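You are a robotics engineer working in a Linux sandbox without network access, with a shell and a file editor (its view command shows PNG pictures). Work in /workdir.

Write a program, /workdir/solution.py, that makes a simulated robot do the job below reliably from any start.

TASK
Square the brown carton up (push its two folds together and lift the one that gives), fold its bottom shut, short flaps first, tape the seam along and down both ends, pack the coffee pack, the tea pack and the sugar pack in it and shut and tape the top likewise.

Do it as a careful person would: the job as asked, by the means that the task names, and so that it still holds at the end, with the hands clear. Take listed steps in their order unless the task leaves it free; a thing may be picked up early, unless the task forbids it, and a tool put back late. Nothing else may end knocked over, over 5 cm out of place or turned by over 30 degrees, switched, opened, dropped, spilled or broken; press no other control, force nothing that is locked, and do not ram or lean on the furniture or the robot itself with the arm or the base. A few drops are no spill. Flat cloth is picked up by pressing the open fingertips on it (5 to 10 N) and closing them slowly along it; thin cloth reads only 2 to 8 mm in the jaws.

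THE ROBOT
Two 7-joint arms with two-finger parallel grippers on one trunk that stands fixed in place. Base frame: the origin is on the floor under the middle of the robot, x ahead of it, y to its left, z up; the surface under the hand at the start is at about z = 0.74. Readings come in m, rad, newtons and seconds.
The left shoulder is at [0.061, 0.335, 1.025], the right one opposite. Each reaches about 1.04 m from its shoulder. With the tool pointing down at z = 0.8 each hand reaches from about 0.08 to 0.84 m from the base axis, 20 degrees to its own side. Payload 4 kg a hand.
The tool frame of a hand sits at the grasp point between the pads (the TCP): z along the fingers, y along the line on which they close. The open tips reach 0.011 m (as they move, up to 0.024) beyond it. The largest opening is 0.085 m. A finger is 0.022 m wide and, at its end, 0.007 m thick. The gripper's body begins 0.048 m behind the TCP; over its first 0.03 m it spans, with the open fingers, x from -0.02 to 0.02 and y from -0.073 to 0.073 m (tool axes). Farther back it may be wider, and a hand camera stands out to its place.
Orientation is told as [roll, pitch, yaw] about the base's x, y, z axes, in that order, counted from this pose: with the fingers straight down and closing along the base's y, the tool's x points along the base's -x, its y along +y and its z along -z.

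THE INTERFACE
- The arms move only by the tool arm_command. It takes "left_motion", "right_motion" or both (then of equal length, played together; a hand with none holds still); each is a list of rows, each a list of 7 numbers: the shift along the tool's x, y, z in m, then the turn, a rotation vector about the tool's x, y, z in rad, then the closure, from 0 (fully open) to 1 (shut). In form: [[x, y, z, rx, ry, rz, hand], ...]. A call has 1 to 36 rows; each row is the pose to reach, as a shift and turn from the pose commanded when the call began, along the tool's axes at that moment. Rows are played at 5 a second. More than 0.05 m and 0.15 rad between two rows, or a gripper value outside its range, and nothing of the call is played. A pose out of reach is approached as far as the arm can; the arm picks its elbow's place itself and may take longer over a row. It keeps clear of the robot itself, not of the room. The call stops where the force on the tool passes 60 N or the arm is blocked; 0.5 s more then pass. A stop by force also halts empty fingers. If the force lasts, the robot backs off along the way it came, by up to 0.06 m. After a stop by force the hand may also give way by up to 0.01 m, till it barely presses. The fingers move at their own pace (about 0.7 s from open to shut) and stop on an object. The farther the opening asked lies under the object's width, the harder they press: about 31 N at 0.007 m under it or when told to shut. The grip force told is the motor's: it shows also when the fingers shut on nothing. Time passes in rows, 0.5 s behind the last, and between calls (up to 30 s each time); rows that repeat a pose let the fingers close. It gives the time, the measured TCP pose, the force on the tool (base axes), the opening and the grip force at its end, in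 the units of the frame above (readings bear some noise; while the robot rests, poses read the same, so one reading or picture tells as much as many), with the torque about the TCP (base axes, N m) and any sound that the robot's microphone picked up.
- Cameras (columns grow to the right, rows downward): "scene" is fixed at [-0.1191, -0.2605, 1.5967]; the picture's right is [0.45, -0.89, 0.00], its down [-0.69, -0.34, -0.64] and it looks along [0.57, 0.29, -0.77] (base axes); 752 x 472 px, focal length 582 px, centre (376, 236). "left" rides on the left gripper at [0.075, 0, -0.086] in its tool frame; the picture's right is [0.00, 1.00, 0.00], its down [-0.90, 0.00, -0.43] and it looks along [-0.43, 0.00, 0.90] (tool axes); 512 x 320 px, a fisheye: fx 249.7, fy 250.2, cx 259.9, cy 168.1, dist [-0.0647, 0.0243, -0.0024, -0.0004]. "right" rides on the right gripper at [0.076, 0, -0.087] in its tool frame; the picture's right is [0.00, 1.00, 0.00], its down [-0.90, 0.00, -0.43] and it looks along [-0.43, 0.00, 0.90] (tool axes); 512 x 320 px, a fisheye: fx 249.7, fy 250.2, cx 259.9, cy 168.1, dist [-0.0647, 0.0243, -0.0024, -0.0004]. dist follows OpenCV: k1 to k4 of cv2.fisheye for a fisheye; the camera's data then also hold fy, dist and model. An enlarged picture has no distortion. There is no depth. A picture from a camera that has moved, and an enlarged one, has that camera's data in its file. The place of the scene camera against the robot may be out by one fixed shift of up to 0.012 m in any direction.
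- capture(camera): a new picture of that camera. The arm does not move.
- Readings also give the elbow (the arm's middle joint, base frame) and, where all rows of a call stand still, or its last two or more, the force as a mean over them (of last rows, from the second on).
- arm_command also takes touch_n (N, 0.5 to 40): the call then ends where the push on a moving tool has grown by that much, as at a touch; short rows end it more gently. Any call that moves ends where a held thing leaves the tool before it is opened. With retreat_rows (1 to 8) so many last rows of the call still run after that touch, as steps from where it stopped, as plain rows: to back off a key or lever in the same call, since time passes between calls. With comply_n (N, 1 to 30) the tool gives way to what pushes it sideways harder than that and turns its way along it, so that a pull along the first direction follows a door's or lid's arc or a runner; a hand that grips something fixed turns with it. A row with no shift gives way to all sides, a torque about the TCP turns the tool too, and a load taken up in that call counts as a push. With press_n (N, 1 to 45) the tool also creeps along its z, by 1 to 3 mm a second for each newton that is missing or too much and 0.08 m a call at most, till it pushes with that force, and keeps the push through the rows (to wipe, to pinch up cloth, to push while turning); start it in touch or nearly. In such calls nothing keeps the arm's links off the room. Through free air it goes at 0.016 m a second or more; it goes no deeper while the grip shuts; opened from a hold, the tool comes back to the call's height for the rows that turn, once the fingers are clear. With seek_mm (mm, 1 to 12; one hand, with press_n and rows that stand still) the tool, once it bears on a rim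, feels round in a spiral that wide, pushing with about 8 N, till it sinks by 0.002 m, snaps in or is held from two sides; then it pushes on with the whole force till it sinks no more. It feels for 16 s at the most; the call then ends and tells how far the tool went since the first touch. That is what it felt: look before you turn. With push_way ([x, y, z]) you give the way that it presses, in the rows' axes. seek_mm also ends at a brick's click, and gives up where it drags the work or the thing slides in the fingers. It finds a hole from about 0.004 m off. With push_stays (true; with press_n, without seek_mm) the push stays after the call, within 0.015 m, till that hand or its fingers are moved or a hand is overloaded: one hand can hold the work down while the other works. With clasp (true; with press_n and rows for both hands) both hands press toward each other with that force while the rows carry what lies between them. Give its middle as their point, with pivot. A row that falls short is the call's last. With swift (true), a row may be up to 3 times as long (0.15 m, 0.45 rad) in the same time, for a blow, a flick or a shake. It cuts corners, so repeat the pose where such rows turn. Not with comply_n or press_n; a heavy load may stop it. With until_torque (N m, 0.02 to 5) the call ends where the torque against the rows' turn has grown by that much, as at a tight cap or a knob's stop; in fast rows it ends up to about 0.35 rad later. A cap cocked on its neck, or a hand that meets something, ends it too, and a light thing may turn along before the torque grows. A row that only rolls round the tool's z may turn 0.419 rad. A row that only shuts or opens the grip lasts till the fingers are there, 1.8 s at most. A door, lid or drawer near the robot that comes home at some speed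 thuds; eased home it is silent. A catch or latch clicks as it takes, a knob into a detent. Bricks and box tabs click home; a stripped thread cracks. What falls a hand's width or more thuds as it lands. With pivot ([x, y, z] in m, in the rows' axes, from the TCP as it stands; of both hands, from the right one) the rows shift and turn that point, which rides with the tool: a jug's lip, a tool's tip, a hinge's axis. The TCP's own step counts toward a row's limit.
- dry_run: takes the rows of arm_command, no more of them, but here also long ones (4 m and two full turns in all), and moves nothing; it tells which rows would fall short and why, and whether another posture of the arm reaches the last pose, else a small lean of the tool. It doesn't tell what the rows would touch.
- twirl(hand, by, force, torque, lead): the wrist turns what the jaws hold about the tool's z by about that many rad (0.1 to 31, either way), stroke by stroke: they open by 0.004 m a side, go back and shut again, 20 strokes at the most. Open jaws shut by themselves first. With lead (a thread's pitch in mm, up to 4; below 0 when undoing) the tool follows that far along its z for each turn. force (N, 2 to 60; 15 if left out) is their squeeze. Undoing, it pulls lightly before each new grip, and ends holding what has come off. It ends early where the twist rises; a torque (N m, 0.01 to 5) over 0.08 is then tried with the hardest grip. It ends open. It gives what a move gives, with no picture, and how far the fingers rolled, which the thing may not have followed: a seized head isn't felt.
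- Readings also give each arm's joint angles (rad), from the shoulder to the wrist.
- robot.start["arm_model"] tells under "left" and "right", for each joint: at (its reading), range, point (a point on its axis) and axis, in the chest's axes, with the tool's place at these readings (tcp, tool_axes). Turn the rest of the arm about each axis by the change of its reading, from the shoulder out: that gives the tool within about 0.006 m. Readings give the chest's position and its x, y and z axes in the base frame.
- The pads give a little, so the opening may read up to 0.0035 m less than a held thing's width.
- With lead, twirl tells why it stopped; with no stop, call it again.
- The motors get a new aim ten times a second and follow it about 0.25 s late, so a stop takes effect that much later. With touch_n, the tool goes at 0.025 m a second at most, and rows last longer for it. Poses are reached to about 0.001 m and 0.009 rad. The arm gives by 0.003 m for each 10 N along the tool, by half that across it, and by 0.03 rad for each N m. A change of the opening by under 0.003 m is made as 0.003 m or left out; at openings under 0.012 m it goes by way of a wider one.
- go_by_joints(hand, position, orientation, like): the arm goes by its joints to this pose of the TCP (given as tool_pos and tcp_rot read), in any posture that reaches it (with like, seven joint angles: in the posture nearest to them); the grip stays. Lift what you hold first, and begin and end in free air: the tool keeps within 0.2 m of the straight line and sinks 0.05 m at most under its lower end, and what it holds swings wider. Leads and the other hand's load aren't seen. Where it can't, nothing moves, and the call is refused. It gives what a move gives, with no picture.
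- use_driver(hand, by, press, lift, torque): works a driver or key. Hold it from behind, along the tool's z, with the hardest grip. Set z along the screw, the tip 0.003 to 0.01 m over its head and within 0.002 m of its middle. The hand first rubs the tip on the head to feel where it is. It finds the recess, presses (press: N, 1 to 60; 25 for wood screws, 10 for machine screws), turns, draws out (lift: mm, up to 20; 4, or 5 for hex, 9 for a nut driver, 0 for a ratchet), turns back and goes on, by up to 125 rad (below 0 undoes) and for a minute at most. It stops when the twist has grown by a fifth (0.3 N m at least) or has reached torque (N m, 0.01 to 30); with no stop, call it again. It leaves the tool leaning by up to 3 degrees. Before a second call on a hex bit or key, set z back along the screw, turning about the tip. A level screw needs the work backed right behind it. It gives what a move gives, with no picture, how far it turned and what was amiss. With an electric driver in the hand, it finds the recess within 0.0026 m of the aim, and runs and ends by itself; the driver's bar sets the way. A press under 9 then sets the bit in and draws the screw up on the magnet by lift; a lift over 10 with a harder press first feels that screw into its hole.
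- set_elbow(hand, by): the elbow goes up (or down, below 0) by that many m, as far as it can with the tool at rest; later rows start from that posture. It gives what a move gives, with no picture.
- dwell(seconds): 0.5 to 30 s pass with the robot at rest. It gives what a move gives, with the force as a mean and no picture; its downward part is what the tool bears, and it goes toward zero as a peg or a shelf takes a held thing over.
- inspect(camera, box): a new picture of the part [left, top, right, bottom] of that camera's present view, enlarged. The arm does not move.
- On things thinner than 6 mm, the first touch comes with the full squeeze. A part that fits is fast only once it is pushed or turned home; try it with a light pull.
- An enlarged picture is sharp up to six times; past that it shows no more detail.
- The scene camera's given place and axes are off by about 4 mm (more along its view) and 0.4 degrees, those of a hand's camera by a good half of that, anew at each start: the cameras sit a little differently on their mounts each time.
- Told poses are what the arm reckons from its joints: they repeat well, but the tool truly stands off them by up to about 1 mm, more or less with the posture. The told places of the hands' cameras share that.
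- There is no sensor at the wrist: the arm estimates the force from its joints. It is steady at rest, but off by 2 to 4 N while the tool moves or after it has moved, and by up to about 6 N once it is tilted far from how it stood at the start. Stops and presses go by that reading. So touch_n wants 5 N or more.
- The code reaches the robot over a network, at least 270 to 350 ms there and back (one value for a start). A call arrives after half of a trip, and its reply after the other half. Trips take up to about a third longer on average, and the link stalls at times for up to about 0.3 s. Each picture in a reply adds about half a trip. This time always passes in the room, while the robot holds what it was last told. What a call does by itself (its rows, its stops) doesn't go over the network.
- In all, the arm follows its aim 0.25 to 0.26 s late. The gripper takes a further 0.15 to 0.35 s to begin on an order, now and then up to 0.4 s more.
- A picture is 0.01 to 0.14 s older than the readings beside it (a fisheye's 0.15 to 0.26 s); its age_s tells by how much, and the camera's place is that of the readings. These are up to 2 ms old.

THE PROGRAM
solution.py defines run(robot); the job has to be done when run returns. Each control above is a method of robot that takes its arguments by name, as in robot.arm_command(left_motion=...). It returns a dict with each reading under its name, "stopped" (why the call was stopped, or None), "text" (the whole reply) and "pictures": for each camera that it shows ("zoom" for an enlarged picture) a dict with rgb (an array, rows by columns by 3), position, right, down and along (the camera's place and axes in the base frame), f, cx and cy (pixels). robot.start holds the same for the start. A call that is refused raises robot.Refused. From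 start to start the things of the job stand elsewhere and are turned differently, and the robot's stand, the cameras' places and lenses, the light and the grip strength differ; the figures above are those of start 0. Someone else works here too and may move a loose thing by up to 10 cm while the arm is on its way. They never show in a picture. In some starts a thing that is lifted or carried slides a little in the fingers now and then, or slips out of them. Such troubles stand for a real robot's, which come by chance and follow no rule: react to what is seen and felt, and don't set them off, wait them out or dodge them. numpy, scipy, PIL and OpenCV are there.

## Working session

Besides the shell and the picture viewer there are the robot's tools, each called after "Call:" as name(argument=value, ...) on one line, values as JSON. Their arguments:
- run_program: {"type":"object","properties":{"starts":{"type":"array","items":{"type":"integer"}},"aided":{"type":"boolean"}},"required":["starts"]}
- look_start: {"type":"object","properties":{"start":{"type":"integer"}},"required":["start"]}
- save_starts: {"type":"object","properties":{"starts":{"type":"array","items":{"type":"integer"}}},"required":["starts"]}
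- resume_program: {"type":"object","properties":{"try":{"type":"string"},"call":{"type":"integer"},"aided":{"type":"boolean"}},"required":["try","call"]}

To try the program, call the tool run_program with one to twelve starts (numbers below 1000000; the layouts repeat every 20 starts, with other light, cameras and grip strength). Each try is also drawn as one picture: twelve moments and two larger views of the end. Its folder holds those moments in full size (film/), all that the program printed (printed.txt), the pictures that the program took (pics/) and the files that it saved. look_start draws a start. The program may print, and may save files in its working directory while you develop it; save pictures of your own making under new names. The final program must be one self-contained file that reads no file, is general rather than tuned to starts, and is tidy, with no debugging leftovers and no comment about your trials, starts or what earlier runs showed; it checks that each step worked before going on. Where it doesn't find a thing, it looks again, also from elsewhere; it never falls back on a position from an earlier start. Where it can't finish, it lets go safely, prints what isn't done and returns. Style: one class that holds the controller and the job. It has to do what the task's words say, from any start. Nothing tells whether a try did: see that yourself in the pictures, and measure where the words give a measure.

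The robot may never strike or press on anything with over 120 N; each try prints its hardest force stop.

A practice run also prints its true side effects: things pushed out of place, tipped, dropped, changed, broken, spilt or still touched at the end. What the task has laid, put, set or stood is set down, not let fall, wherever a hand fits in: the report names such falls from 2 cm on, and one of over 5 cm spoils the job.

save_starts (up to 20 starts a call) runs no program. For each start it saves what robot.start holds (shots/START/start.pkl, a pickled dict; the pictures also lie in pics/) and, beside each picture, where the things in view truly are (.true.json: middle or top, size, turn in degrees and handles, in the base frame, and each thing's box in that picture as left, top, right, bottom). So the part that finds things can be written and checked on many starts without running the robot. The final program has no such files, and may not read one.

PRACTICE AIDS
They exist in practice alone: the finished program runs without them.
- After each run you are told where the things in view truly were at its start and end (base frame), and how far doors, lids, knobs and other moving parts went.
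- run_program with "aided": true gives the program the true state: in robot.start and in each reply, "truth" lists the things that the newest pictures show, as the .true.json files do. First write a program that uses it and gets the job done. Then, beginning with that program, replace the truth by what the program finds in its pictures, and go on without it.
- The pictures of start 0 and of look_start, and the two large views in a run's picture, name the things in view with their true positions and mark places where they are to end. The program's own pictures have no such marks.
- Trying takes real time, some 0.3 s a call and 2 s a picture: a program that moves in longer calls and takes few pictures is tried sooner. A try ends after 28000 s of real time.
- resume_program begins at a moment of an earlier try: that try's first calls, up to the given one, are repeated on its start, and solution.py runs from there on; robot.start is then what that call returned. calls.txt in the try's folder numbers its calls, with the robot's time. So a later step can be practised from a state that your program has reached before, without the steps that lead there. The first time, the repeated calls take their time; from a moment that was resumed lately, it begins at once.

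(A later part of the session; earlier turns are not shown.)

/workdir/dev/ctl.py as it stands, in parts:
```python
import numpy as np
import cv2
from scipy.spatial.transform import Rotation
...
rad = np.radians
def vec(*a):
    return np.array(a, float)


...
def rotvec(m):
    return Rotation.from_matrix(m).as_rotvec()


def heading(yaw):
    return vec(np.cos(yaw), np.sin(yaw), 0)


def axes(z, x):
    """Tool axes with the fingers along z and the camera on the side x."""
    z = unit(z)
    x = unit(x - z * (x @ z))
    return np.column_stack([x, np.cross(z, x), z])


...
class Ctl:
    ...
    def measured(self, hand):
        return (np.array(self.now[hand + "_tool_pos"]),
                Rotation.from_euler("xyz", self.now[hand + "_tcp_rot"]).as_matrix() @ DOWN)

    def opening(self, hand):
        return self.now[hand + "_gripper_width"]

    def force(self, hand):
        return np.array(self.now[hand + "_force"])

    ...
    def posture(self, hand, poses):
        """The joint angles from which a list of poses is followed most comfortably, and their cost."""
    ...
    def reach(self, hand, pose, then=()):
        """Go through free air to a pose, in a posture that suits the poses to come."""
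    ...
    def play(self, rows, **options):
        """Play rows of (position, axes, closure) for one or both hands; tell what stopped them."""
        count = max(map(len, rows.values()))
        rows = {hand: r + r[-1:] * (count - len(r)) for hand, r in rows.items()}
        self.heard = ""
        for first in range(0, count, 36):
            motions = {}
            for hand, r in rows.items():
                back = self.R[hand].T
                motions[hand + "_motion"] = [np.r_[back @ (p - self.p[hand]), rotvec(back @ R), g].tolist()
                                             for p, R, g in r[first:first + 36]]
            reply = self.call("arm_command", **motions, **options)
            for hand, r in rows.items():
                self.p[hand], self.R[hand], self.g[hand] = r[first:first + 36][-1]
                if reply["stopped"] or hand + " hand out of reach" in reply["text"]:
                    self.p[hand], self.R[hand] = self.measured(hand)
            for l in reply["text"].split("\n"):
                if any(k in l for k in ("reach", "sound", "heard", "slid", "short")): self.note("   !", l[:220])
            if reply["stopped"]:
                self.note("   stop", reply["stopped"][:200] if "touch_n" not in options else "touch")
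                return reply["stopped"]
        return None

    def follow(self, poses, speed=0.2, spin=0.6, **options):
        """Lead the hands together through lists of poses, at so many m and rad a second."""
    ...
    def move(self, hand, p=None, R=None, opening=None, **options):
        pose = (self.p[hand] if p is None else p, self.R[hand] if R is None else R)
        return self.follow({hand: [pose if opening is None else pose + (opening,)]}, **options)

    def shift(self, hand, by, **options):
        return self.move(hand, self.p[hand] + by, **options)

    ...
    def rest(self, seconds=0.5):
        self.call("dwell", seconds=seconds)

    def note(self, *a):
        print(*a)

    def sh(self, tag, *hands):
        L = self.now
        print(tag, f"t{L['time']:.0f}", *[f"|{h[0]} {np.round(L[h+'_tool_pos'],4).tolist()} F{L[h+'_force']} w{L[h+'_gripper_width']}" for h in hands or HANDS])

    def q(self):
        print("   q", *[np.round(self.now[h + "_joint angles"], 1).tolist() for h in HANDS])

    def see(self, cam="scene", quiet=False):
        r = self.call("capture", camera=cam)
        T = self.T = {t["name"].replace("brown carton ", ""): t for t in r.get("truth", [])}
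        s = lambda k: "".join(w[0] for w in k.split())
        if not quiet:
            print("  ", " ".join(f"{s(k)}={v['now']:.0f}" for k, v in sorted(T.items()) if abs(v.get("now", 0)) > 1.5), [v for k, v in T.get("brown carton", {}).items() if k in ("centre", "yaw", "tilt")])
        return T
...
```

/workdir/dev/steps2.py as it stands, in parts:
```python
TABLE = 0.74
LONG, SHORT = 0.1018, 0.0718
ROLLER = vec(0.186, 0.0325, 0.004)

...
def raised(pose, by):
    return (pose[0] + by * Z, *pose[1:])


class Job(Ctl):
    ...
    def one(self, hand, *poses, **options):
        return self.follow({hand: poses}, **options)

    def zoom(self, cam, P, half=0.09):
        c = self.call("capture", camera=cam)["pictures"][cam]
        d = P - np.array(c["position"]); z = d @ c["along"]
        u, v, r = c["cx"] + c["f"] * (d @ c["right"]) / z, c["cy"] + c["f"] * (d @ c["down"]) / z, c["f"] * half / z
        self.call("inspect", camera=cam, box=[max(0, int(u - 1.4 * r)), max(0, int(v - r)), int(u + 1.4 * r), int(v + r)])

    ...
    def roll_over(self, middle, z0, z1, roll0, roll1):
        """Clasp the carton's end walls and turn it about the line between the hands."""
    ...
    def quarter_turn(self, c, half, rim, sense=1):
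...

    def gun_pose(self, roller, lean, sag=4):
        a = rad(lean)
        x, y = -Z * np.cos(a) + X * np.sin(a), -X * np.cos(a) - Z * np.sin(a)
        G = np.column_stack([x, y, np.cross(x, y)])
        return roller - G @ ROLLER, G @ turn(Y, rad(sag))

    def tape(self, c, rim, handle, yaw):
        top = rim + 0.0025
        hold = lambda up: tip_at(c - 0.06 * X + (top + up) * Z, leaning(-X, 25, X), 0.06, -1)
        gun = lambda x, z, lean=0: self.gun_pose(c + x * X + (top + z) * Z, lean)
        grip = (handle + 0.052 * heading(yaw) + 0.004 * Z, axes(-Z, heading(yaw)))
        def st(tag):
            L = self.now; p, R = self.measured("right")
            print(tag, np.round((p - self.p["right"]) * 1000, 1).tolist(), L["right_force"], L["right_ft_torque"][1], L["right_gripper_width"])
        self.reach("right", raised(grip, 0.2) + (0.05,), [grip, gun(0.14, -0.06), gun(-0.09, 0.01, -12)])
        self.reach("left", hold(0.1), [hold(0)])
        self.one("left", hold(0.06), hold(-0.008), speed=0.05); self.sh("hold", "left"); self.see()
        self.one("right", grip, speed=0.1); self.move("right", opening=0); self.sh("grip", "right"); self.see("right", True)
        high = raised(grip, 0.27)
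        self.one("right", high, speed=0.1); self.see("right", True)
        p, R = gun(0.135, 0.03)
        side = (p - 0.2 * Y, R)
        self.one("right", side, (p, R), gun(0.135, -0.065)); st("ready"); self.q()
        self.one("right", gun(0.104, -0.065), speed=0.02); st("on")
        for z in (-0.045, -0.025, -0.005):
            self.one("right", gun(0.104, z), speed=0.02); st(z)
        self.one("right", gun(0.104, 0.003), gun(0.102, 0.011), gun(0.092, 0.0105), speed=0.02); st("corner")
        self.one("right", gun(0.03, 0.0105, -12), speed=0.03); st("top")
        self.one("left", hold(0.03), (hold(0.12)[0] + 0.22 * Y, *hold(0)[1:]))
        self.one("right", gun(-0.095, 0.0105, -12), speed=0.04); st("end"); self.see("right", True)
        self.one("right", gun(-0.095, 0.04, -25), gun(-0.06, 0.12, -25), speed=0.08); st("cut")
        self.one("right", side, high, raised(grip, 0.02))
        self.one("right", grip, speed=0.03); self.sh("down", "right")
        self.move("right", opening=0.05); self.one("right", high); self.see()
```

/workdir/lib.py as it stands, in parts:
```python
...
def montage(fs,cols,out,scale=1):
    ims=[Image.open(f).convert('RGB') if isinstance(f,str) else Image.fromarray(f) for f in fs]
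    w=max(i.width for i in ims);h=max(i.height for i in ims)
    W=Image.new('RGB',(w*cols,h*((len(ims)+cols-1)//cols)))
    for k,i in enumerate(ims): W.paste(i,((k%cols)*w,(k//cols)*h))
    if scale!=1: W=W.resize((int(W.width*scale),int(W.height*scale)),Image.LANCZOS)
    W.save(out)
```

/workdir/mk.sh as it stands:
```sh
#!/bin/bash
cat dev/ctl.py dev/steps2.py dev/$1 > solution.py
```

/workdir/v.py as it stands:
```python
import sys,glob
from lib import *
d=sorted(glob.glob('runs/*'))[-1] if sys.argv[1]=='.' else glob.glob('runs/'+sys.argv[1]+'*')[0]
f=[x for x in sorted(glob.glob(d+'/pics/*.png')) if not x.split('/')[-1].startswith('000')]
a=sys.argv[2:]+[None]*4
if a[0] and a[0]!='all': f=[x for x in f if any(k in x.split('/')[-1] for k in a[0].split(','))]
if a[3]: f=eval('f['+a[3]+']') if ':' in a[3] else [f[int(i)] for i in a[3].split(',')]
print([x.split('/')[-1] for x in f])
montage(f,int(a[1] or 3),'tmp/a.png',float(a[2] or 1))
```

```bash
cd /workdir && cat $(ls -d runs/* | tail -1)/printed.txt | head -32; python3 v.py . zoom 3 0.6
```

```text
   bw=90 lw=90 rw=90 [[0.381, 0.017, 0.861], -90.0, 90]
short t194 |l [0.4532, 0.0902, 0.8987] F[-0.9, -3.6, -0.4] w0.0 |r [0.4526, -0.0562, 0.8986] F[1.9, 3.7, 0.3] w0.0
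   bw=91 lbf=148 lw=89 rbf=149 rw=89 [[0.381, 0.018, 0.861], -90.0, 90]
clasp t232 |l [0.4535, 0.1324, 0.9006] F[-0.3, 8.7, 1.0] w0.0598 |r [0.4544, -0.0983, 0.9006] F[1.5, -8.0, 1.7] w0.0598
   bw=90 lbf=89 lw=90 rbf=90 rw=90 [[0.453, -0.055, 0.861], 0.0, 90]
long t271 |l [0.4544, 0.0559, 0.9382] F[-1.3, 4.7, 8.1] w0.0401 |r [0.4546, -0.0219, 0.9385] F[0.6, -5.0, 10.7] w0.0405
   bbf=90 bw=90 fbf=90 lbf=90 lw=90 rbf=90 rw=90 [[0.454, -0.054, 0.861], 0.0, 90]
   bbf=52 bw=90 fbf=52 lbf=89 lw=90 rbf=90 rw=90 [[0.454, -0.054, 0.861], 0.0, 90]
hold t297 |l [0.3963, 0.0155, 0.9346] F[1.1, 0.3, 9.2] w0.0615
   bbf=90 bw=91 fbf=90 lbf=90 lw=89 rbf=90 rw=89 [[0.454, -0.053, 0.861], 0.0, 90]
grip t302 |r [0.4154, -0.425, 0.7728] F[1.9, -1.0, 2.0] w0.0221
   ! heard: thud
   stop stopped in row 8 (right hand): the held thing left the tool; the commanded pose is now the measured one
ready [0.0, 0.0, 0.0] [0.7, -1.0, -0.7] 0.49 0.0
   q [1.0, 0.3, -0.0, 2.0, 0.6, 0.7, -1.4] [-0.2, 0.6, 0.2, 1.1, -0.6, 2.0, -0.3]
on [-0.9, 0.2, -0.8] [0.4, 1.5, 0.4] -0.01 0.0
-0.045 [-1.0, -0.1, -0.8] [2.9, 1.6, -1.2] 0.15 0.0
-0.025 [-0.7, -0.3, -0.9] [1.6, 0.8, -2.5] 0.14 0.0
-0.005 [-1.0, 0.5, -1.1] [3.6, 1.1, -2.6] 0.17 0.0
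corner [-0.8, -0.1, -0.7] [2.6, 1.6, 0.2] 0.25 0.0
top [-1.2, 0.5, -0.9] [2.8, 0.0, -1.0] 0.16 0.0
end [-1.4, -0.1, -1.0] [3.4, 1.1, -2.0] 0.22 0.0
cut [-0.3, -0.1, -0.3] [2.6, 2.3, -2.4] 0.26 0.0
down t358 |r [0.4162, -0.4256, 0.773] F[0.0, -0.2, 1.0] w0.0
   bbf=53 bw=92 fbf=53 lbf=89 lw=88 rbf=90 rw=88 [[0.455, -0.05, 0.861], 2.0, 90]
clasp t378 |l [0.4541, 0.1028, 0.8998] F[-0.2, 12.0, -0.8] w0.0598 |r [0.454, -0.0694, 0.9] F[-0.5, -11.0, 0.6] w0.0609
   bbf=53 bw=93 fbf=53 lbf=89 lw=87 rbf=90 rw=87 [[0.525, 0.011, 0.861], 90.0, 90]
clasp t397 |l [0.454, 0.1326, 0.9002] F[-0.4, 8.2, 1.7] w0.0598 |r [0.4542, -0.098, 0.9004] F[3.3, -9.1, 0.6] w0.0609
   bbf=53 bw=90 fbf=53 lbf=89 lw=90 rbf=90 rw=90 [[0.454, 0.088, 0.861], 180.0, 90]
hold t427 |l [0.3963, 0.0155, 0.9344] F[1.1, 0.5, 9.4] w0.0612
   bbf=90 bw=90 fbf=90 lbf=90 lw=90 rbf=90 rw=90 [[0.454, 0.088, 0.861], 180.0, 90]
grip t432 |r [0.4154, -0.425, 0.7731] F[0.9, -1.9, -0.7] w0.0
['191_zoom.png', '231_zoom.png', '249_zoom.png']
```

View /workdir/tmp/a.png

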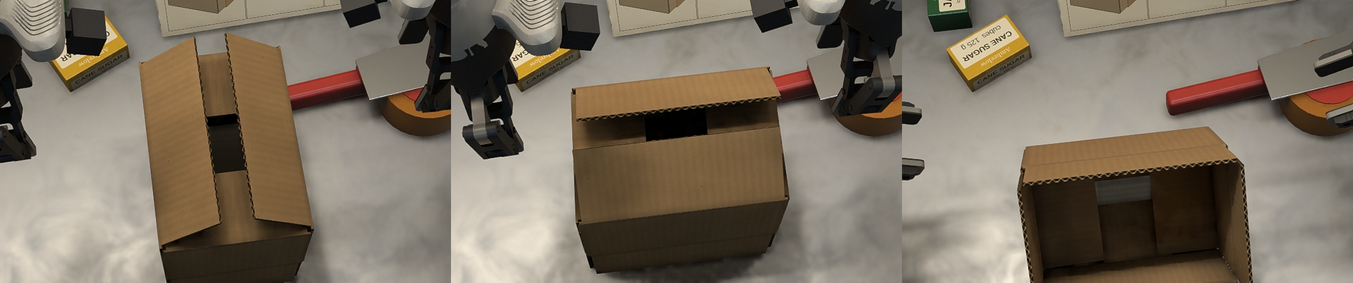

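```bash
cd /workdir && sed -n 108,126p runs/028_start5/calls.txt; echo; sed -n 108,130p runs/027_start5/calls.txt | tail -12; ls runs/028_start5/pics | grep right; ./t -c "
from lib import *
import glob
montage(sorted(glob.glob('runs/028_start5/pics/*_right.png'))[1:3]+sorted(glob.glob('runs/027_start5/pics/*_right.png'))[1:4],3,'tmp/a.png',0.9)"
```

```text
108 288.2 s arm_command
109 292.0 s go_by_joints
110 293.6 s arm_command
111 296.6 s arm_command
112 296.9 s capture
113 299.9 s arm_command
114 301.8 s arm_command
115 302.1 s capture
116 305.9 s arm_command
117 306.2 s capture
118 309.2 s arm_command
119 317.2 s arm_command
120 325.2 s arm_command
121 329.2 s arm_command
122 331.1 s arm_command
123 332.9 s arm_command
124 334.7 s arm_command
125 337.1 s arm_command
126 338.9 s arm_command

119 310.2 s arm_command
120 310.5 s capture
121 314.4 s arm_command
122 314.8 s capture
123 321.1 s arm_command
124 323.5 s arm_command
125 325.3 s arm_command
126 327.1 s arm_command
127 328.9 s arm_command
128 331.3 s arm_command
129 333.2 s arm_command
130 335.6 s arm_command
148_right.json
148_right.png
150_right.json
150_right.png
164_right.json
164_right.png
199_right.json
199_right.png
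201_right.json
201_right.png
212_right.json
212_right.png
```

View /workdir/tmp/a.png

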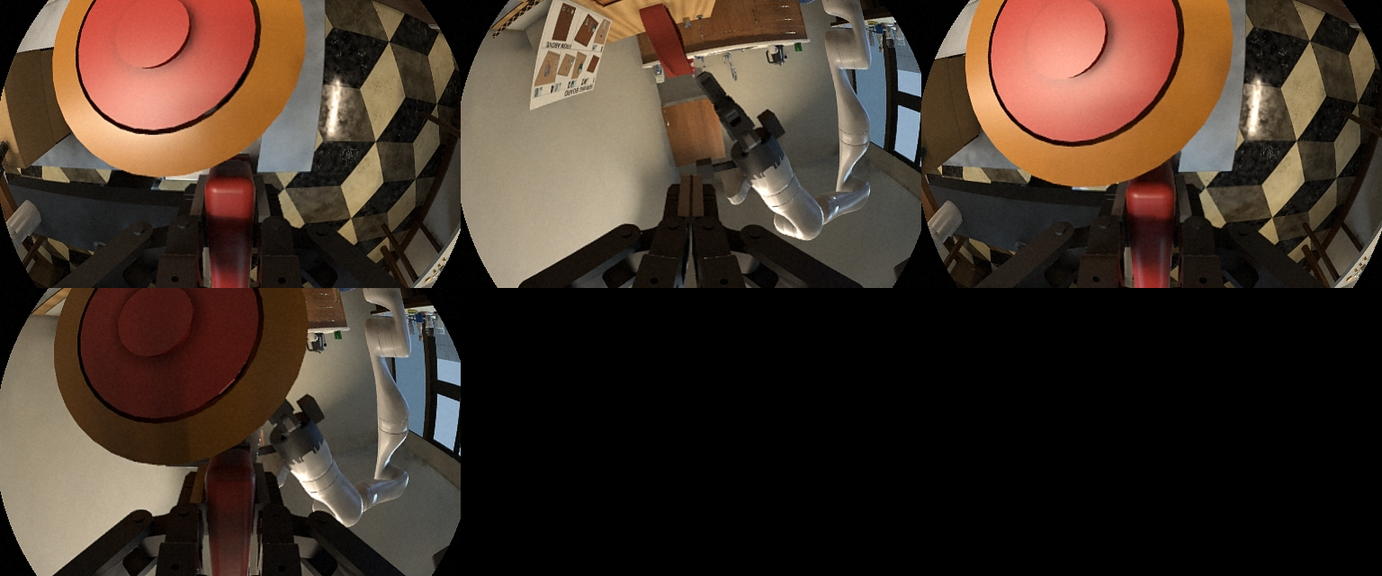

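```bash
cd /workdir && cat > dev/r.py <<'E'
def run(robot):
    j=Job(robot)
    c=vec(0.4535,0.017,0); top=TABLE+0.1755
    def st(tag):
        T=j.see('scene',True); g=T.get('red tape gun'); p,R=j.measured('right')
        if g:
            h=R.T@(np.array(g['handles'][0])-p); m=R.T@(np.array(g['centre'])-p)
            print(tag,'t%.0f'%j.now['time'],np.round(h*1000),np.round(m*1000),'sag %.1f'%np.degrees(np.arctan2(m[2]-h[2],m[0]-h[0])),g['tilt'],j.now['right_gripper_width'],j.now['right_grip_force'],j.now['right_ft_torque'],np.round(j.now['right_joint angles'],1))
        else: print(tag,'unseen',j.now['right_gripper_width'])
    st('grip')
    j.shift('right',0.05*Z,speed=0.1); st('up5'); j.rest(10); st('wait')
    j.shift('right',0.22*Z,speed=0.1); st('up'); j.rest(10); st('wait')
    p,R=j.gun_pose(c+0.135*X+(top+0.03)*Z,0); p=p-0.2*Y; p0,R0=j.p['right'],j.R['right']; w=rotvec(R@R0.T)
    for s in np.arange(1,9)/8:
        j.move('right',p0+(p-p0)*s,Rotation.from_rotvec(w*s).as_matrix()@R0); st(s)
E
./mk.sh r.py
```

```text
(no output)
```

Call:
resume_program(try="028_start5", call=115, aided=true)

```text
start 5: the program ran to its end; ended at 346 s after 25 calls; force stops 0; side effects: carton back bottom is still touched; carton front bottom is still touched; tape gun is still touched; picture: runs/029_start5/film.png
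truly, at the start (base frame, m): brown carton middle [0.446, -0.056, 0.742], turned -76.0 degrees; coffee pack middle [0.324, 0.219, 0.76], turned 125.0 degrees; brown carton inside top [0.403, -0.067, 0.813], turned -76.0 degrees; tea pack middle [0.453, 0.131, 0.759], turned -40.0 degrees; sugar pack middle [0.668, 0.156, 0.756], turned 117.0 degrees; brown carton back wall middle [0.48, -0.191, 0.751], turned to 178.0 degrees (shut 90.0, open 0.0); brown carton back top flap middle [0.564, -0.17, 0.751], turned to 0.0 degrees (shut 90.0, open 0.0); brown carton back bottom flap middle [0.396, -0.212, 0.751], turned to 0.0 degrees (shut 90.0, open 0.0); brown carton front top flap middle [0.53, -0.035, 0.742], turned to 0.0 degrees (shut 90.0, open 0.0); carton leaflet middle [0.766, -0.149, 0.873], turned -92.0 degrees; brown carton left wall middle [0.438, -0.026, 0.748], turned to 2.0 degrees (shut 90.0, open 0.0); red tape gun middle [0.457, -0.407, 0.769], turned 0.0 degrees; brown carton left top flap middle [0.518, -0.006, 0.748], turned to 0.0 degrees (shut 90.0, open 0.0); brown carton front bottom flap middle [0.362, -0.077, 0.742], turned to 0.0 degrees (shut 90.0, open 0.0); brown carton left bottom flap middle [0.359, -0.047, 0.748], turned to 0.0 degrees (shut 90.0, open 0.0); serving board middle [0.48, 0.465, 0.748], turned -90.0 degrees
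truly, at the end (base frame, m): brown carton middle [0.454, -0.053, 0.861], turned 0.0 degrees; coffee pack middle [0.324, 0.219, 0.76], turned 125.0 degrees; brown carton inside top [0.453, 0.018, 0.906], turned 0.0 degrees; tea pack middle [0.76, 0.201, 0.759], turned 0.0 degrees; sugar pack middle [0.668, 0.156, 0.756], turned 117.0 degrees; brown carton left bottom flap middle [0.388, 0.018, 0.908], turned to 90.0 degrees (shut 90.0, open 0.0); brown carton front bottom flap middle [0.453, -0.018, 0.912], turned to 90.3 degrees (shut 90.0, open 0.0); brown carton back bottom flap middle [0.454, 0.055, 0.912], turned to 90.3 degrees (shut 90.0, open 0.0); red tape gun middle [0.64, -0.167, 1.085], turned 93.0 degrees; brown carton left wall middle [0.352, 0.018, 0.861], turned to 89.4 degrees (shut 90.0, open 0.0); brown carton back wall middle [0.454, 0.09, 0.861], turned to 90.6 degrees (shut 90.0, open 0.0); brown carton right bottom flap middle [0.52, 0.019, 0.908], turned to 90.0 degrees (shut 90.0, open 0.0); brown carton left top flap middle [0.352, 0.018, 0.779], turned to 0.0 degrees (shut 90.0, open 0.0); brown carton right wall middle [0.556, 0.019, 0.861], turned to 89.4 degrees (shut 90.0, open 0.0); brown carton front top flap middle [0.454, -0.053, 0.775], turned to 0.8 degrees (shut 90.0, open 0.0); brown carton back top flap middle [0.454, 0.09, 0.775], turned to 0.8 degrees (shut 90.0, open 0.0)
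truly, parts that move: brown carton back wall turns from 90 (shut) to 0 (open) degrees: 178 at the start, 90.2 to 178 on the way, 90.6 at the end; brown carton back top flap turns from 90 (shut) to 0 (open) degrees: 0 at the start, -0.1 to 0.8 on the way, 0.8 at the end; brown carton back bottom flap turns from 90 (shut) to 0 (open) degrees: 0 at the start, 0 to 90.3 on the way, 90.3 at the end; brown carton front top flap turns from 90 (shut) to 0 (open) degrees: 0 at the start, 0 to 1.4 on the way, 0.8 at the end; brown carton left wall turns from 90 (shut) to 0 (open) degrees: 2 at the start, 2 to 89.8 on the way, 89.4 at the end; brown carton left top flap turns from 90 (shut) to 0 (open) degrees: 0 at the start, 0 to 0 on the way, 0 at the end; brown carton front bottom flap turns from 90 (shut) to 0 (open) degrees: 0 at the start, 0 to 90.3 on the way, 90.3 at the end; brown carton left bottom flap turns from 90 (shut) to 0 (open) degrees: 0 at the start, 0 to 148.6 on the way, 90 at the end
grip t302 [-51.   0.   4.] [ 42. -18.   4.] sag 0.3 0 0.0221 31.0 [0.03, 0.26, 0.1] [-0.2  0.6  0.1  2.1 -0.1  0.4  0.4]
up5 t304 [-49.  -1.   2.] [ 42. -17.  23.] sag 13.3 13 0.0221 30.5 [-0.02, 0.06, 0.1] [-0.2  0.5  0.1  2.1 -0.1  0.6  0.4]
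wait t315 [-49.  -1.   2.] [ 42. -17.  24.] sag 13.3 13 0.0221 30.2 [-0.26, -0.23, 0.14] [-0.2  0.5  0.1  2.1 -0.1  0.6  0.4]
up t319 [-47.  -1.   2.] [ 44. -18.  24.] sag 13.6 14 0.0221 31.1 [-0.02, 0.75, -0.09] [-0.1  0.2  0.1  1.7 -0.   1.3  0.3]
wait t330 [-48.  -1.   2.] [ 43. -18.  24.] sag 13.6 13 0.0221 30.9 [-0.08, 0.79, 0.0] [-0.1  0.2  0.1  1.7 -0.   1.3  0.3]
0.125 t332 [-48.  -0.   1.] [ 43. -17.  24.] sag 14.0 24 0.0221 30.9 [0.25, 0.6, -0.17] [-0.2  0.3  0.2  1.5 -0.2  1.5  0.2]
0.25 t334 [-48.  -0.   2.] [ 43. -17.  24.] sag 13.3 35 0.0221 30.7 [0.15, 0.61, -0.09] [-0.2  0.5  0.2  1.3 -0.3  1.7  0. ]
0.375 t336 [-48.  -0.   2.] [ 43. -18.  24.] sag 13.4 46 0.0221 30.6 [0.11, 0.75, 0.03] [-0.2  0.6  0.2  1.1 -0.5  1.9 -0.2]
0.5 t338 [-48.  -0.   2.] [ 43. -17.  23.] sag 13.2 58 0.0221 30.6 [0.18, 0.51, 0.12] [-0.2  0.7  0.1  1.  -0.7  2.  -0.4]
0.625 t340 [-48.  -1.   1.] [ 43. -18.  24.] sag 13.8 69 0.0221 31.6 [0.22, 0.61, 0.0] [-0.3  0.8 -0.   1.  -0.8  2.  -0.7]
0.75 t342 [-47.   0.   1.] [ 44. -17.  23.] sag 13.6 80 0.0221 30.9 [0.36, 0.46, 0.11] [-0.4  0.8 -0.1  1.  -0.9  1.9 -0.9]
0.875 t344 [-48.  -0.   2.] [ 43. -17.  23.] sag 13.2 90 0.0221 31.1 [0.05, 0.34, 0.2] [-0.4  0.9 -0.2  1.1 -1.1  1.8 -1. ]
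1.0 t346 [-47.   0.   1.] [ 43. -17.  23.] sag 13.4 99 0.0221 31.1 [0.18, 0.01, 0.04] [-0.4  0.9 -0.2  1.2 -1.2  1.7 -1.1]
```

```bash
cd /workdir && cat > dev/r.py <<'E'
def run(robot):
    j=Job(robot)
    def st(tag):
        T=j.see('scene',True); g=T.get('red tape gun'); p,R=j.measured('right')
        h=R.T@(np.array(g['handles'][0])-p); m=R.T@(np.array(g['centre'])-p); s=np.arctan2(m[2]-h[2],m[0]-h[0])
        if tag: print(tag,'t%.0f'%j.now['time'],'hx %.0f z0 %.1f sag %.1f'%(h[0]*1000,1000*(h[2]-h[0]*np.tan(s)),np.degrees(s)),j.now['right_gripper_width'])
        return g
    j.move('right',opening=0.05); j.shift('right',0.05*Z)
    for x,z,v in [(0.052,0.004,0.1),(0.052,0.004,0.1),(0.052,0.004,0.02),(0.06,0.004,0.1),(0.06,0.004,0.1),(0.06,-0.002,0.1),(0.06,-0.002,0.02),(0.06,-0.002,0.1),(0.052,0.004,0.1)]:
        g=st(None); u=heading(rad(g['yaw'])); P=np.array(g['handles'][0])+x*u+z*Z
        j.one('right',(P+0.05*Z,axes(-Z,u)),(P,axes(-Z,u)),speed=0.1); j.move('right',opening=0)
        j.shift('right',0.07*Z,speed=v); st((x,z,v))
        j.shift('right',0.15*Z); j.shift('right',-0.15*Z); st('   carried')
        j.move('right',P,speed=0.05); j.move('right',opening=0.05); j.shift('right',0.05*Z)
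E
./mk.sh r.py
```

```text
(no output)
```

Call:
resume_program(try="028_start5", call=115, aided=true)

```text
start 5: the program ran to its end; ended at 445 s after 101 calls; force stops 0; side effects: carton back bottom is still touched; carton front bottom is still touched; picture: runs/030_start5/film.png
truly, at the start (base frame, m): brown carton middle [0.446, -0.056, 0.742], turned -76.0 degrees; coffee pack middle [0.324, 0.219, 0.76], turned 125.0 degrees; brown carton inside top [0.403, -0.067, 0.813], turned -76.0 degrees; tea pack middle [0.453, 0.131, 0.759], turned -40.0 degrees; sugar pack middle [0.668, 0.156, 0.756], turned 117.0 degrees; brown carton back wall middle [0.48, -0.191, 0.751], turned to 178.0 degrees (shut 90.0, open 0.0); brown carton back top flap middle [0.564, -0.17, 0.751], turned to 0.0 degrees (shut 90.0, open 0.0); brown carton back bottom flap middle [0.396, -0.212, 0.751], turned to 0.0 degrees (shut 90.0, open 0.0); brown carton front top flap middle [0.53, -0.035, 0.742], turned to 0.0 degrees (shut 90.0, open 0.0); carton leaflet middle [0.766, -0.149, 0.873], turned -92.0 degrees; brown carton left wall middle [0.438, -0.026, 0.748], turned to 2.0 degrees (shut 90.0, open 0.0); red tape gun middle [0.457, -0.407, 0.769], turned 0.0 degrees; brown carton left top flap middle [0.518, -0.006, 0.748], turned to 0.0 degrees (shut 90.0, open 0.0); brown carton front bottom flap middle [0.362, -0.077, 0.742], turned to 0.0 degrees (shut 90.0, open 0.0); brown carton left bottom flap middle [0.359, -0.047, 0.748], turned to 0.0 degrees (shut 90.0, open 0.0); serving board middle [0.48, 0.465, 0.748], turned -90.0 degrees
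truly, at the end (base frame, m): brown carton middle [0.453, -0.053, 0.861], turned 0.0 degrees; coffee pack middle [0.324, 0.219, 0.76], turned 125.0 degrees; brown carton inside top [0.453, 0.018, 0.906], turned 0.0 degrees; tea pack middle [0.76, 0.201, 0.759], turned 0.0 degrees; sugar pack middle [0.668, 0.156, 0.756], turned 117.0 degrees; brown carton left bottom flap middle [0.388, 0.018, 0.908], turned to 90.0 degrees (shut 90.0, open 0.0); brown carton front bottom flap middle [0.453, -0.018, 0.912], turned to 90.3 degrees (shut 90.0, open 0.0); brown carton back bottom flap middle [0.454, 0.055, 0.912], turned to 90.3 degrees (shut 90.0, open 0.0); red tape gun middle [0.463, -0.406, 0.769], turned 0.0 degrees; brown carton back wall middle [0.454, 0.09, 0.861], turned to 90.6 degrees (shut 90.0, open 0.0); brown carton right bottom flap middle [0.52, 0.019, 0.908], turned to 90.0 degrees (shut 90.0, open 0.0); brown carton left top flap middle [0.352, 0.018, 0.779], turned to 0.0 degrees (shut 90.0, open 0.0); brown carton right wall middle [0.556, 0.019, 0.861], turned to 89.4 degrees (shut 90.0, open 0.0); brown carton front top flap middle [0.454, -0.053, 0.775], turned to 0.7 degrees (shut 90.0, open 0.0); carton leaflet middle [0.766, -0.149, 0.873], turned -92.0 degrees
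truly, parts that move: brown carton back wall turns from 90 (shut) to 0 (open) degrees: 178 at the start, 90.6 to 178 on the way, 90.6 at the end; brown carton back top flap turns from 90 (shut) to 0 (open) degrees: 0 at the start, 0 to 0 on the way, 0 at the end; brown carton back bottom flap turns from 90 (shut) to 0 (open) degrees: 0 at the start, 0 to 90.3 on the way, 90.3 at the end; brown carton front top flap turns from 90 (shut) to 0 (open) degrees: 0 at the start, 0 to 0.7 on the way, 0.7 at the end; brown carton left wall turns from 90 (shut) to 0 (open) degrees: 2 at the start, 2 to 2 on the way, 2 at the end; brown carton left top flap turns from 90 (shut) to 0 (open) degrees: 0 at the start, 0 to 0 on the way, 0 at the end; brown carton front bottom flap turns from 90 (shut) to 0 (open) degrees: 0 at the start, 0 to 90.3 on the way, 90.3 at the end; brown carton left bottom flap turns from 90 (shut) to 0 (open) degrees: 0 at the start, 0 to 90 on the way, 90 at the end
(0.052, 0.004, 0.1) t311 hx -51 z0 3.9 sag 1.1 0.0221
   carried t314 hx -51 z0 3.1 sag 4.7 0.0221
(0.052, 0.004, 0.1) t325 hx -52 z0 4.8 sag 1.2 0.0221
   carried t329 hx -52 z0 4.2 sag 2.3 0.0221
(0.052, 0.004, 0.02) t343 hx -52 z0 4.0 sag 1.8 0.0221
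   carried t347 hx -52 z0 4.1 sag 2.2 0.0221
(0.06, 0.004, 0.1) t358 hx -60 z0 4.8 sag -0.2 0.0221
   carried t362 hx -60 z0 4.5 sag -0.8 0.0221
(0.06, 0.004, 0.1) t373 hx -61 z0 4.7 sag -0.0 0.0221
   carried t377 hx -60 z0 4.0 sag -0.1 0.0221
(0.06, -0.002, 0.1) t388 hx -60 z0 -0.1 sag 0.0 0.0221
   carried t392 hx -60 z0 -0.5 sag 0.2 0.0221
(0.06, -0.002, 0.02) t406 hx -59 z0 -0.4 sag 0.2 0.0221
   carried t410 hx -58 z0 -0.9 sag -0.2 0.0221
(0.06, -0.002, 0.1) t421 hx -60 z0 -0.5 sag 0.1 0.0221
   carried t424 hx -60 z0 -0.8 sag 0.2 0.0221
(0.052, 0.004, 0.1) t436 hx -52 z0 4.4 sag -0.1 0.0221
   carried t439 hx -52 z0 4.3 sag 2.4 0.0221
```

```bash
cd /workdir
python3 - <<'E'
s=open('dev/steps2.py').read()
s=s.replace("ROLLER = vec(0.186, 0.0325, 0.004)","ROLLER = vec(0.177, 0.0325, 0.001)").replace("lean, sag=4","lean, sag=0")
s=s.replace("handle + 0.052 * heading(yaw) + 0.004 * Z","handle + 0.061 * heading(yaw) + 0.001 * Z")
s=s.replace('''        side = (p - 0.2 * Y, R)
        self.one("right", side, (p, R), gun(0.135, -0.065)); st("ready"); self.q()''','''        spot = vec(c[0] + 0.05, c[1] - 0.2, 1.02)
        self.one("right", (spot, axes(-Z, X)), (spot, R), speed=0.15, spin=0.5); self.q()
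        self.one("right", (vec(p[0], spot[1], p[2]), R), (p, R), gun(0.135, -0.065), speed=0.15); st("ready"); self.q()''')
s=s.replace('''self.one("right", side, high, raised(grip, 0.02))''','''self.one("right", (vec(*spot[:2], self.p["right"][2]), R), (spot, R), (spot, axes(-Z, X)), high, raised(grip, 0.02), speed=0.15, spin=0.5)''')
s=s.replace("high = raised(grip, 0.27)","high = raised(grip, 0.2)")
open('dev/steps2.py','w').write(s)
s=open('dev/ctl.py').read()
s=s.replace('''            if reply["stopped"]:
                self.note("   stop", reply["stopped"][:200] if "touch_n" not in options else "touch")
''','''            if reply["stopped"]:
                self.note("   stop", reply["stopped"][:200] if "touch_n" not in options else "touch")
                if "left the tool" in reply["stopped"] and not any(self.opening(h) < 0.003 for h in rows):
                    row = first + int(re.search(r"row (\\d+)", reply["stopped"]).group(1))
                    return self.follow({h: [(p, R, 0.085 * (1 - g)) for p, R, g in r[row - 1:]] for h, r in rows.items()}, **options)
''').replace("import numpy as np\n","import re\n\nimport numpy as np\n",1)
open('dev/ctl.py','w').write(s)
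E
sed -n 104,107p runs/028_start5/calls.txt
cat > dev/r.py <<'E'
def run(robot):
    j=Job(robot)
    c=vec(0.4535,0.017,0); rim=TABLE+0.173
    j.tape(c,rim,vec(0.364,-0.425,0.769),0)
    j.quarter_turn(c,SHORT,rim)
    j.quarter_turn(c,LONG,rim)
    j.zoom('scene',c+rim*Z,0.14)
    g=j.see(quiet=True)['red tape gun']
    j.tape(c,rim,np.array(g['handles'][0]),rad(g['yaw']))
    j.quarter_turn(c,SHORT,rim)
    j.zoom('scene',c+rim*Z,0.14)
    j.roll_over(c,TABLE+0.10,TABLE+0.0755,180,0)
    j.zoom('scene',c+rim*Z,0.14)
E
./mk.sh r.py
```

```text
104 278.3 s arm_command
105 280.3 s arm_command
106 280.6 s capture
107 286.8 s go_by_joints
```

Call:
resume_program(try="028_start5", call=106, aided=true)

```text
start 5: the program crashed; ended at 404 s after 50 calls; force stops 0; side effects: none; picture: runs/031_start5/film.png
truly, at the start (base frame, m): brown carton middle [0.446, -0.056, 0.742], turned -76.0 degrees; coffee pack middle [0.324, 0.219, 0.76], turned 125.0 degrees; brown carton inside top [0.403, -0.067, 0.813], turned -76.0 degrees; tea pack middle [0.453, 0.131, 0.759], turned -40.0 degrees; sugar pack middle [0.668, 0.156, 0.756], turned 117.0 degrees; brown carton back wall middle [0.48, -0.191, 0.751], turned to 178.0 degrees (shut 90.0, open 0.0); brown carton back top flap middle [0.564, -0.17, 0.751], turned to 0.0 degrees (shut 90.0, open 0.0); brown carton back bottom flap middle [0.396, -0.212, 0.751], turned to 0.0 degrees (shut 90.0, open 0.0); brown carton front top flap middle [0.53, -0.035, 0.742], turned to 0.0 degrees (shut 90.0, open 0.0); carton leaflet middle [0.766, -0.149, 0.873], turned -92.0 degrees; brown carton left wall middle [0.438, -0.026, 0.748], turned to 2.0 degrees (shut 90.0, open 0.0); red tape gun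 middle [0.457, -0.407, 0.769], turned 0.0 degrees; brown carton left top flap middle [0.518, -0.006, 0.748], turned to 0.0 degrees (shut 90.0, open 0.0); brown carton front bottom flap middle [0.362, -0.077, 0.742], turned to 0.0 degrees (shut 90.0, open 0.0); brown carton left bottom flap middle [0.359, -0.047, 0.748], turned to 0.0 degrees (shut 90.0, open 0.0); serving board middle [0.48, 0.465, 0.748], turned -90.0 degrees
truly, at the end (base frame, m): brown carton middle [0.453, 0.089, 0.861], turned -179.0 degrees; coffee pack middle [0.324, 0.219, 0.76], turned 125.0 degrees; brown carton inside top [0.454, 0.018, 0.906], turned -179.0 degrees; tea pack middle [0.76, 0.201, 0.759], turned 0.0 degrees; sugar pack middle [0.668, 0.156, 0.756], turned 117.0 degrees; brown carton front bottom flap middle [0.454, 0.054, 0.912], turned to 90.2 degrees (shut 90.0, open 0.0); brown carton back bottom flap middle [0.453, -0.019, 0.912], turned to 90.1 degrees (shut 90.0, open 0.0); brown carton back wall middle [0.453, -0.054, 0.861], turned to 90.6 degrees (shut 90.0, open 0.0); brown carton left bottom flap middle [0.519, 0.019, 0.908], turned to 89.9 degrees (shut 90.0, open 0.0); brown carton right bottom flap middle [0.387, 0.017, 0.908], turned to 89.9 degrees (shut 90.0, open 0.0); brown carton left wall middle [0.555, 0.018, 0.861], turned to 89.4 degrees (shut 90.0, open 0.0); brown carton right wall middle [0.351, 0.017, 0.861], turned to 89.4 degrees (shut 90.0, open 0.0); brown carton front top flap middle [0.453, 0.089, 0.775], turned to 0.2 degrees (shut 90.0, open 0.0); brown carton back top flap middle [0.453, -0.053, 0.775], turned to 1.4 degrees (shut 90.0, open 0.0); brown carton left top flap middle [0.555, 0.018, 0.779], turned to 0.0 degrees (shut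 90.0, open 0.0); brown carton right top flap middle [0.351, 0.017, 0.779], turned to -0.0 degrees (shut 90.0, open 0.0)
truly, parts that move: brown carton back wall turns from 90 (shut) to 0 (open) degrees: 178 at the start, 90.2 to 178 on the way, 90.6 at the end; brown carton back top flap turns from 90 (shut) to 0 (open) degrees: 0 at the start, -0.1 to 1.4 on the way, 1.4 at the end; brown carton back bottom flap turns from 90 (shut) to 0 (open) degrees: 0 at the start, 0 to 90.3 on the way, 90.1 at the end; brown carton front top flap turns from 90 (shut) to 0 (open) degrees: 0 at the start, 0 to 1.4 on the way, 0.2 at the end; brown carton left wall turns from 90 (shut) to 0 (open) degrees: 2 at the start, 2 to 89.8 on the way, 89.4 at the end; brown carton left top flap turns from 90 (shut) to 0 (open) degrees: 0 at the start, 0 to 0 on the way, 0 at the end; brown carton front bottom flap turns from 90 (shut) to 0 (open) degrees: 0 at the start, 0 to 90.3 on the way, 90.2 at the end; brown carton left bottom flap turns from 90 (shut) to 0 (open) degrees: 0 at the start, 0 to 148.6 on the way, 89.9 at the end
hold t297 |l [0.3965, 0.0154, 0.9346] F[1.8, 1.2, 9.0] w0.0612
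   bbf=90 bw=90 fbf=90 lbf=90 lw=90 rbf=90 rw=90 [[0.454, -0.053, 0.861], 0.0, 90]
grip t302 |r [0.4245, -0.425, 0.7701] F[1.4, -0.6, 2.7] w0.0221
   q [1.0, 0.3, 0.0, 2.0, 0.6, 0.7, -1.4] [-0.4, 0.9, -0.1, 1.8, -1.2, 1.7, -0.5]
ready [0.2, 0.3, 0.1] [1.5, 0.8, -5.1] 0.38 0.0221
   q [1.0, 0.3, 0.0, 2.0, 0.6, 0.7, -1.4] [-0.0, 1.0, -0.2, 1.4, -1.5, 1.4, -0.7]
on [3.3, -1.3, 1.3] [7.8, 2.2, -4.2] -0.62 0.0221
   ! heard: rip
-0.045 [2.9, -1.3, 0.1] [8.1, 1.0, -6.4] -0.64 0.0224
   ! heard: rip
-0.025 [2.9, -1.4, 0.1] [6.0, 1.7, -6.7] -0.72 0.0224
   ! heard: rip
-0.005 [2.2, -1.3, 0.3] [7.8, 0.8, -5.3] -0.59 0.0224
corner [0.6, 0.3, 0.2] [4.2, -0.4, -2.3] 0.14 0.0221
   ! heard: rip
top [0.0, 0.5, 0.2] [3.6, 1.2, -1.8] 0.27 0.0221
   stop stopped in row 3 (left hand): the held thing left the tool; the commanded pose is now the measured one
   ! heard: snap
end [-0.2, 0.3, 0.3] [2.9, 1.0, -5.2] 0.22 0.0221
cut [0.7, 0.9, -0.4] [1.5, -0.1, -4.6] 0.15 0.0221
down t352 |r [0.4225, -0.424, 0.7717] F[1.2, -1.6, 1.0] w0.0221
   bbf=90 bw=91 fbf=90 lbf=90 lw=89 rbf=90 rw=89 [[0.453, -0.053, 0.861], 0.0, 90]
clasp t371 |l [0.4544, 0.1034, 0.9] F[-0.4, 12.0, 0.0] w0.0595 |r [0.4546, -0.0692, 0.8997] F[0.7, -11.2, -0.4] w0.0609
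   bbf=90 bw=91 fbf=90 lbf=90 lw=89 rbf=90 rw=89 [[0.525, 0.013, 0.861], 90.0, 90]
clasp t390 |l [0.4533, 0.1324, 0.9004] F[0.1, 8.8, 2.3] w0.0598 |r [0.4548, -0.0981, 0.9005] F[1.1, -8.9, 1.3] w0.0609
   bbf=90 bw=91 fbf=90 lbf=90 lw=89 rbf=90 rw=89 [[0.453, 0.089, 0.861], -179.0, 90]
Traceback (most recent call last):
  File "solution.py", line 369, in run
    g=j.see(quiet=True)['red tape gun']
      ~~~~~~~~~~~~~~~~~^^^^^^^^^^^^^^^^
KeyError: 'red tape gun'
```

```bash
cd /workdir && cat $(ls -d runs/* | tail -1)/printed.txt | head -26; python3 v.py . zoom 3 0.6 -3:
```

```text
hold t297 |l [0.3965, 0.0154, 0.9346] F[1.8, 1.2, 9.0] w0.0612
   bbf=90 bw=90 fbf=90 lbf=90 lw=90 rbf=90 rw=90 [[0.454, -0.053, 0.861], 0.0, 90]
grip t302 |r [0.4245, -0.425, 0.7701] F[1.4, -0.6, 2.7] w0.0221
   q [1.0, 0.3, 0.0, 2.0, 0.6, 0.7, -1.4] [-0.4, 0.9, -0.1, 1.8, -1.2, 1.7, -0.5]
ready [0.2, 0.3, 0.1] [1.5, 0.8, -5.1] 0.38 0.0221
   q [1.0, 0.3, 0.0, 2.0, 0.6, 0.7, -1.4] [-0.0, 1.0, -0.2, 1.4, -1.5, 1.4, -0.7]
on [3.3, -1.3, 1.3] [7.8, 2.2, -4.2] -0.62 0.0221
   ! heard: rip
-0.045 [2.9, -1.3, 0.1] [8.1, 1.0, -6.4] -0.64 0.0224
   ! heard: rip
-0.025 [2.9, -1.4, 0.1] [6.0, 1.7, -6.7] -0.72 0.0224
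   ! heard: rip
-0.005 [2.2, -1.3, 0.3] [7.8, 0.8, -5.3] -0.59 0.0224
corner [0.6, 0.3, 0.2] [4.2, -0.4, -2.3] 0.14 0.0221
   ! heard: rip
top [0.0, 0.5, 0.2] [3.6, 1.2, -1.8] 0.27 0.0221
   stop stopped in row 3 (left hand): the held thing left the tool; the commanded pose is now the measured one
   ! heard: snap
end [-0.2, 0.3, 0.3] [2.9, 1.0, -5.2] 0.22 0.0221
cut [0.7, 0.9, -0.4] [1.5, -0.1, -4.6] 0.15 0.0221
down t352 |r [0.4225, -0.424, 0.7717] F[1.2, -1.6, 1.0] w0.0221
   bbf=90 bw=91 fbf=90 lbf=90 lw=89 rbf=90 rw=89 [[0.453, -0.053, 0.861], 0.0, 90]
clasp t371 |l [0.4544, 0.1034, 0.9] F[-0.4, 12.0, 0.0] w0.0595 |r [0.4546, -0.0692, 0.8997] F[0.7, -11.2, -0.4] w0.0609
   bbf=90 bw=91 fbf=90 lbf=90 lw=89 rbf=90 rw=89 [[0.525, 0.013, 0.861], 90.0, 90]
clasp t390 |l [0.4533, 0.1324, 0.9004] F[0.1, 8.8, 2.3] w0.0598 |r [0.4548, -0.0981, 0.9005] F[1.1, -8.9, 1.3] w0.0609
   bbf=90 bw=91 fbf=90 lbf=90 lw=89 rbf=90 rw=89 [[0.453, 0.089, 0.861], -179.0, 90]
['194_zoom.png']
```

View /workdir/tmp/a.png

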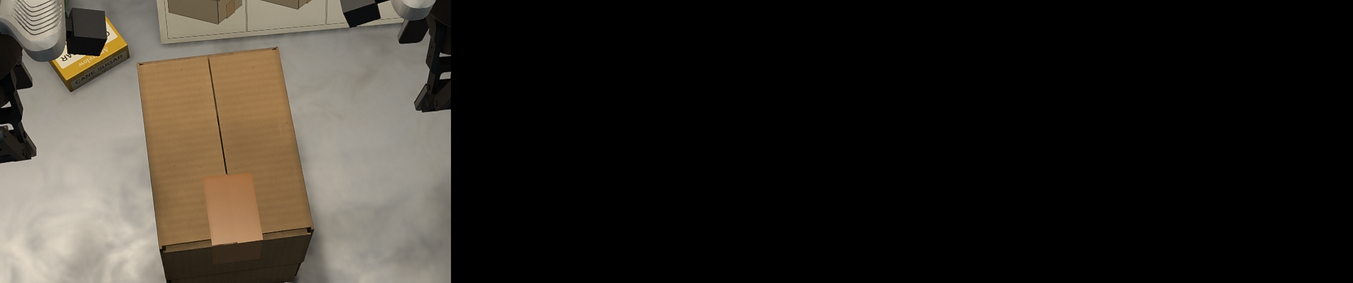

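```bash
cd /workdir && python3 - <<'E'
s=open('dev/steps2.py').read()
a=s.index('        for z in (-0.045, -0.025, -0.005):'); b=s.index('        self.one("right", (vec(*spot[:2]')
s=s[:a]+'''        self.one("right", gun(0.104, -0.005), speed=0.02); st("wall")
        self.one("right", gun(0.104, 0.003), gun(0.102, 0.011), gun(0.092, 0.009), speed=0.02); st("corner")
        z = 0.008
        for x in (0.06, 0.03, -0.01, -0.05, -0.09):
            self.one("right", gun(x, z), speed=0.03); st((x, round(z, 4)))
            z += np.clip((self.force("right")[2] + 5.4 - 9) / 4000, -0.002, 0.002)
            if x == 0.03:
                self.one("left", hold(0.03), (hold(0.12)[0] + 0.22 * Y, *hold(0)[1:]))
        self.one("right", gun(-0.09, 0.03), gun(-0.07, 0.12, -25), speed=0.08); st("cut")
'''+s[b:]
s+='''
    def pack(self, at, yaw, size, to, side, floor):
        hand = "left"
        grip = max(size[2] - 0.004, 0.028)
        def route(facing, swing):
            R = lambda s: axes(-Z, heading(facing + s * swing))
            a, b = vec(at[0], at[1], TABLE + grip), vec(to[0], to[1], floor + grip)
            air = TABLE + 0.2 + grip
            return [(vec(a[0], a[1], 0.9), R(0)), (a, R(0)), (vec(a[0], a[1], air), R(0)),
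                    *((vec(*(a + s * (b - a))[:2], air), R(s)) for s in (0.25, 0.5, 0.75, 1)), (b, R(1))]
        routes = [route(f, (side * np.pi / 2 - f) % (2 * np.pi) - k) for f in (yaw, yaw + np.pi) for k in (0, 2 * np.pi)]
        best = min(routes, key=lambda r: self.posture(hand, r)[1])
        self.reach(hand, raised(best[0], 0.08) + (0.085,), best)
        self.one(hand, best[1], speed=0.1); self.move(hand, opening=size[1] - 0.01); self.sh("pack", hand)
        self.one(hand, *best[2:-1], speed=0.15); self.see(hand, True)
        self.one(hand, raised(best[-1], 0.015), speed=0.08); self.sh("in", hand)
        self.one(hand, raised(best[-1], -0.012), speed=0.02, touch_n=6); self.sh("down", hand); print(best[-1][0])
        self.move(hand, opening=size[1] + 0.01); self.one(hand, best[-2], speed=0.1); self.see(hand, True); self.see()
'''
open('dev/steps2.py','w').write(s)
E
cat > dev/r.py <<'E'
def run(robot):
    j=Job(robot)
    c=vec(0.4535,0.017,0); rim=TABLE+0.173
    j.tape(c,rim,vec(0.364,-0.425,0.769),0)
    g=j.see(quiet=True)['red tape gun']
    j.quarter_turn(c,SHORT,rim)
    j.quarter_turn(c,LONG,rim)
    j.zoom('scene',c+rim*Z,0.14)
    j.tape(c,rim,np.array(g['handles'][0]),rad(g['yaw']))
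    j.quarter_turn(c,SHORT,rim)
    j.zoom('scene',c+rim*Z,0.14)
    j.roll_over(c,TABLE+0.10,TABLE+0.0755,180,0)
    j.zoom('scene',c+rim*Z,0.14)
E
./mk.sh r.py
```

```text
(no output)
```

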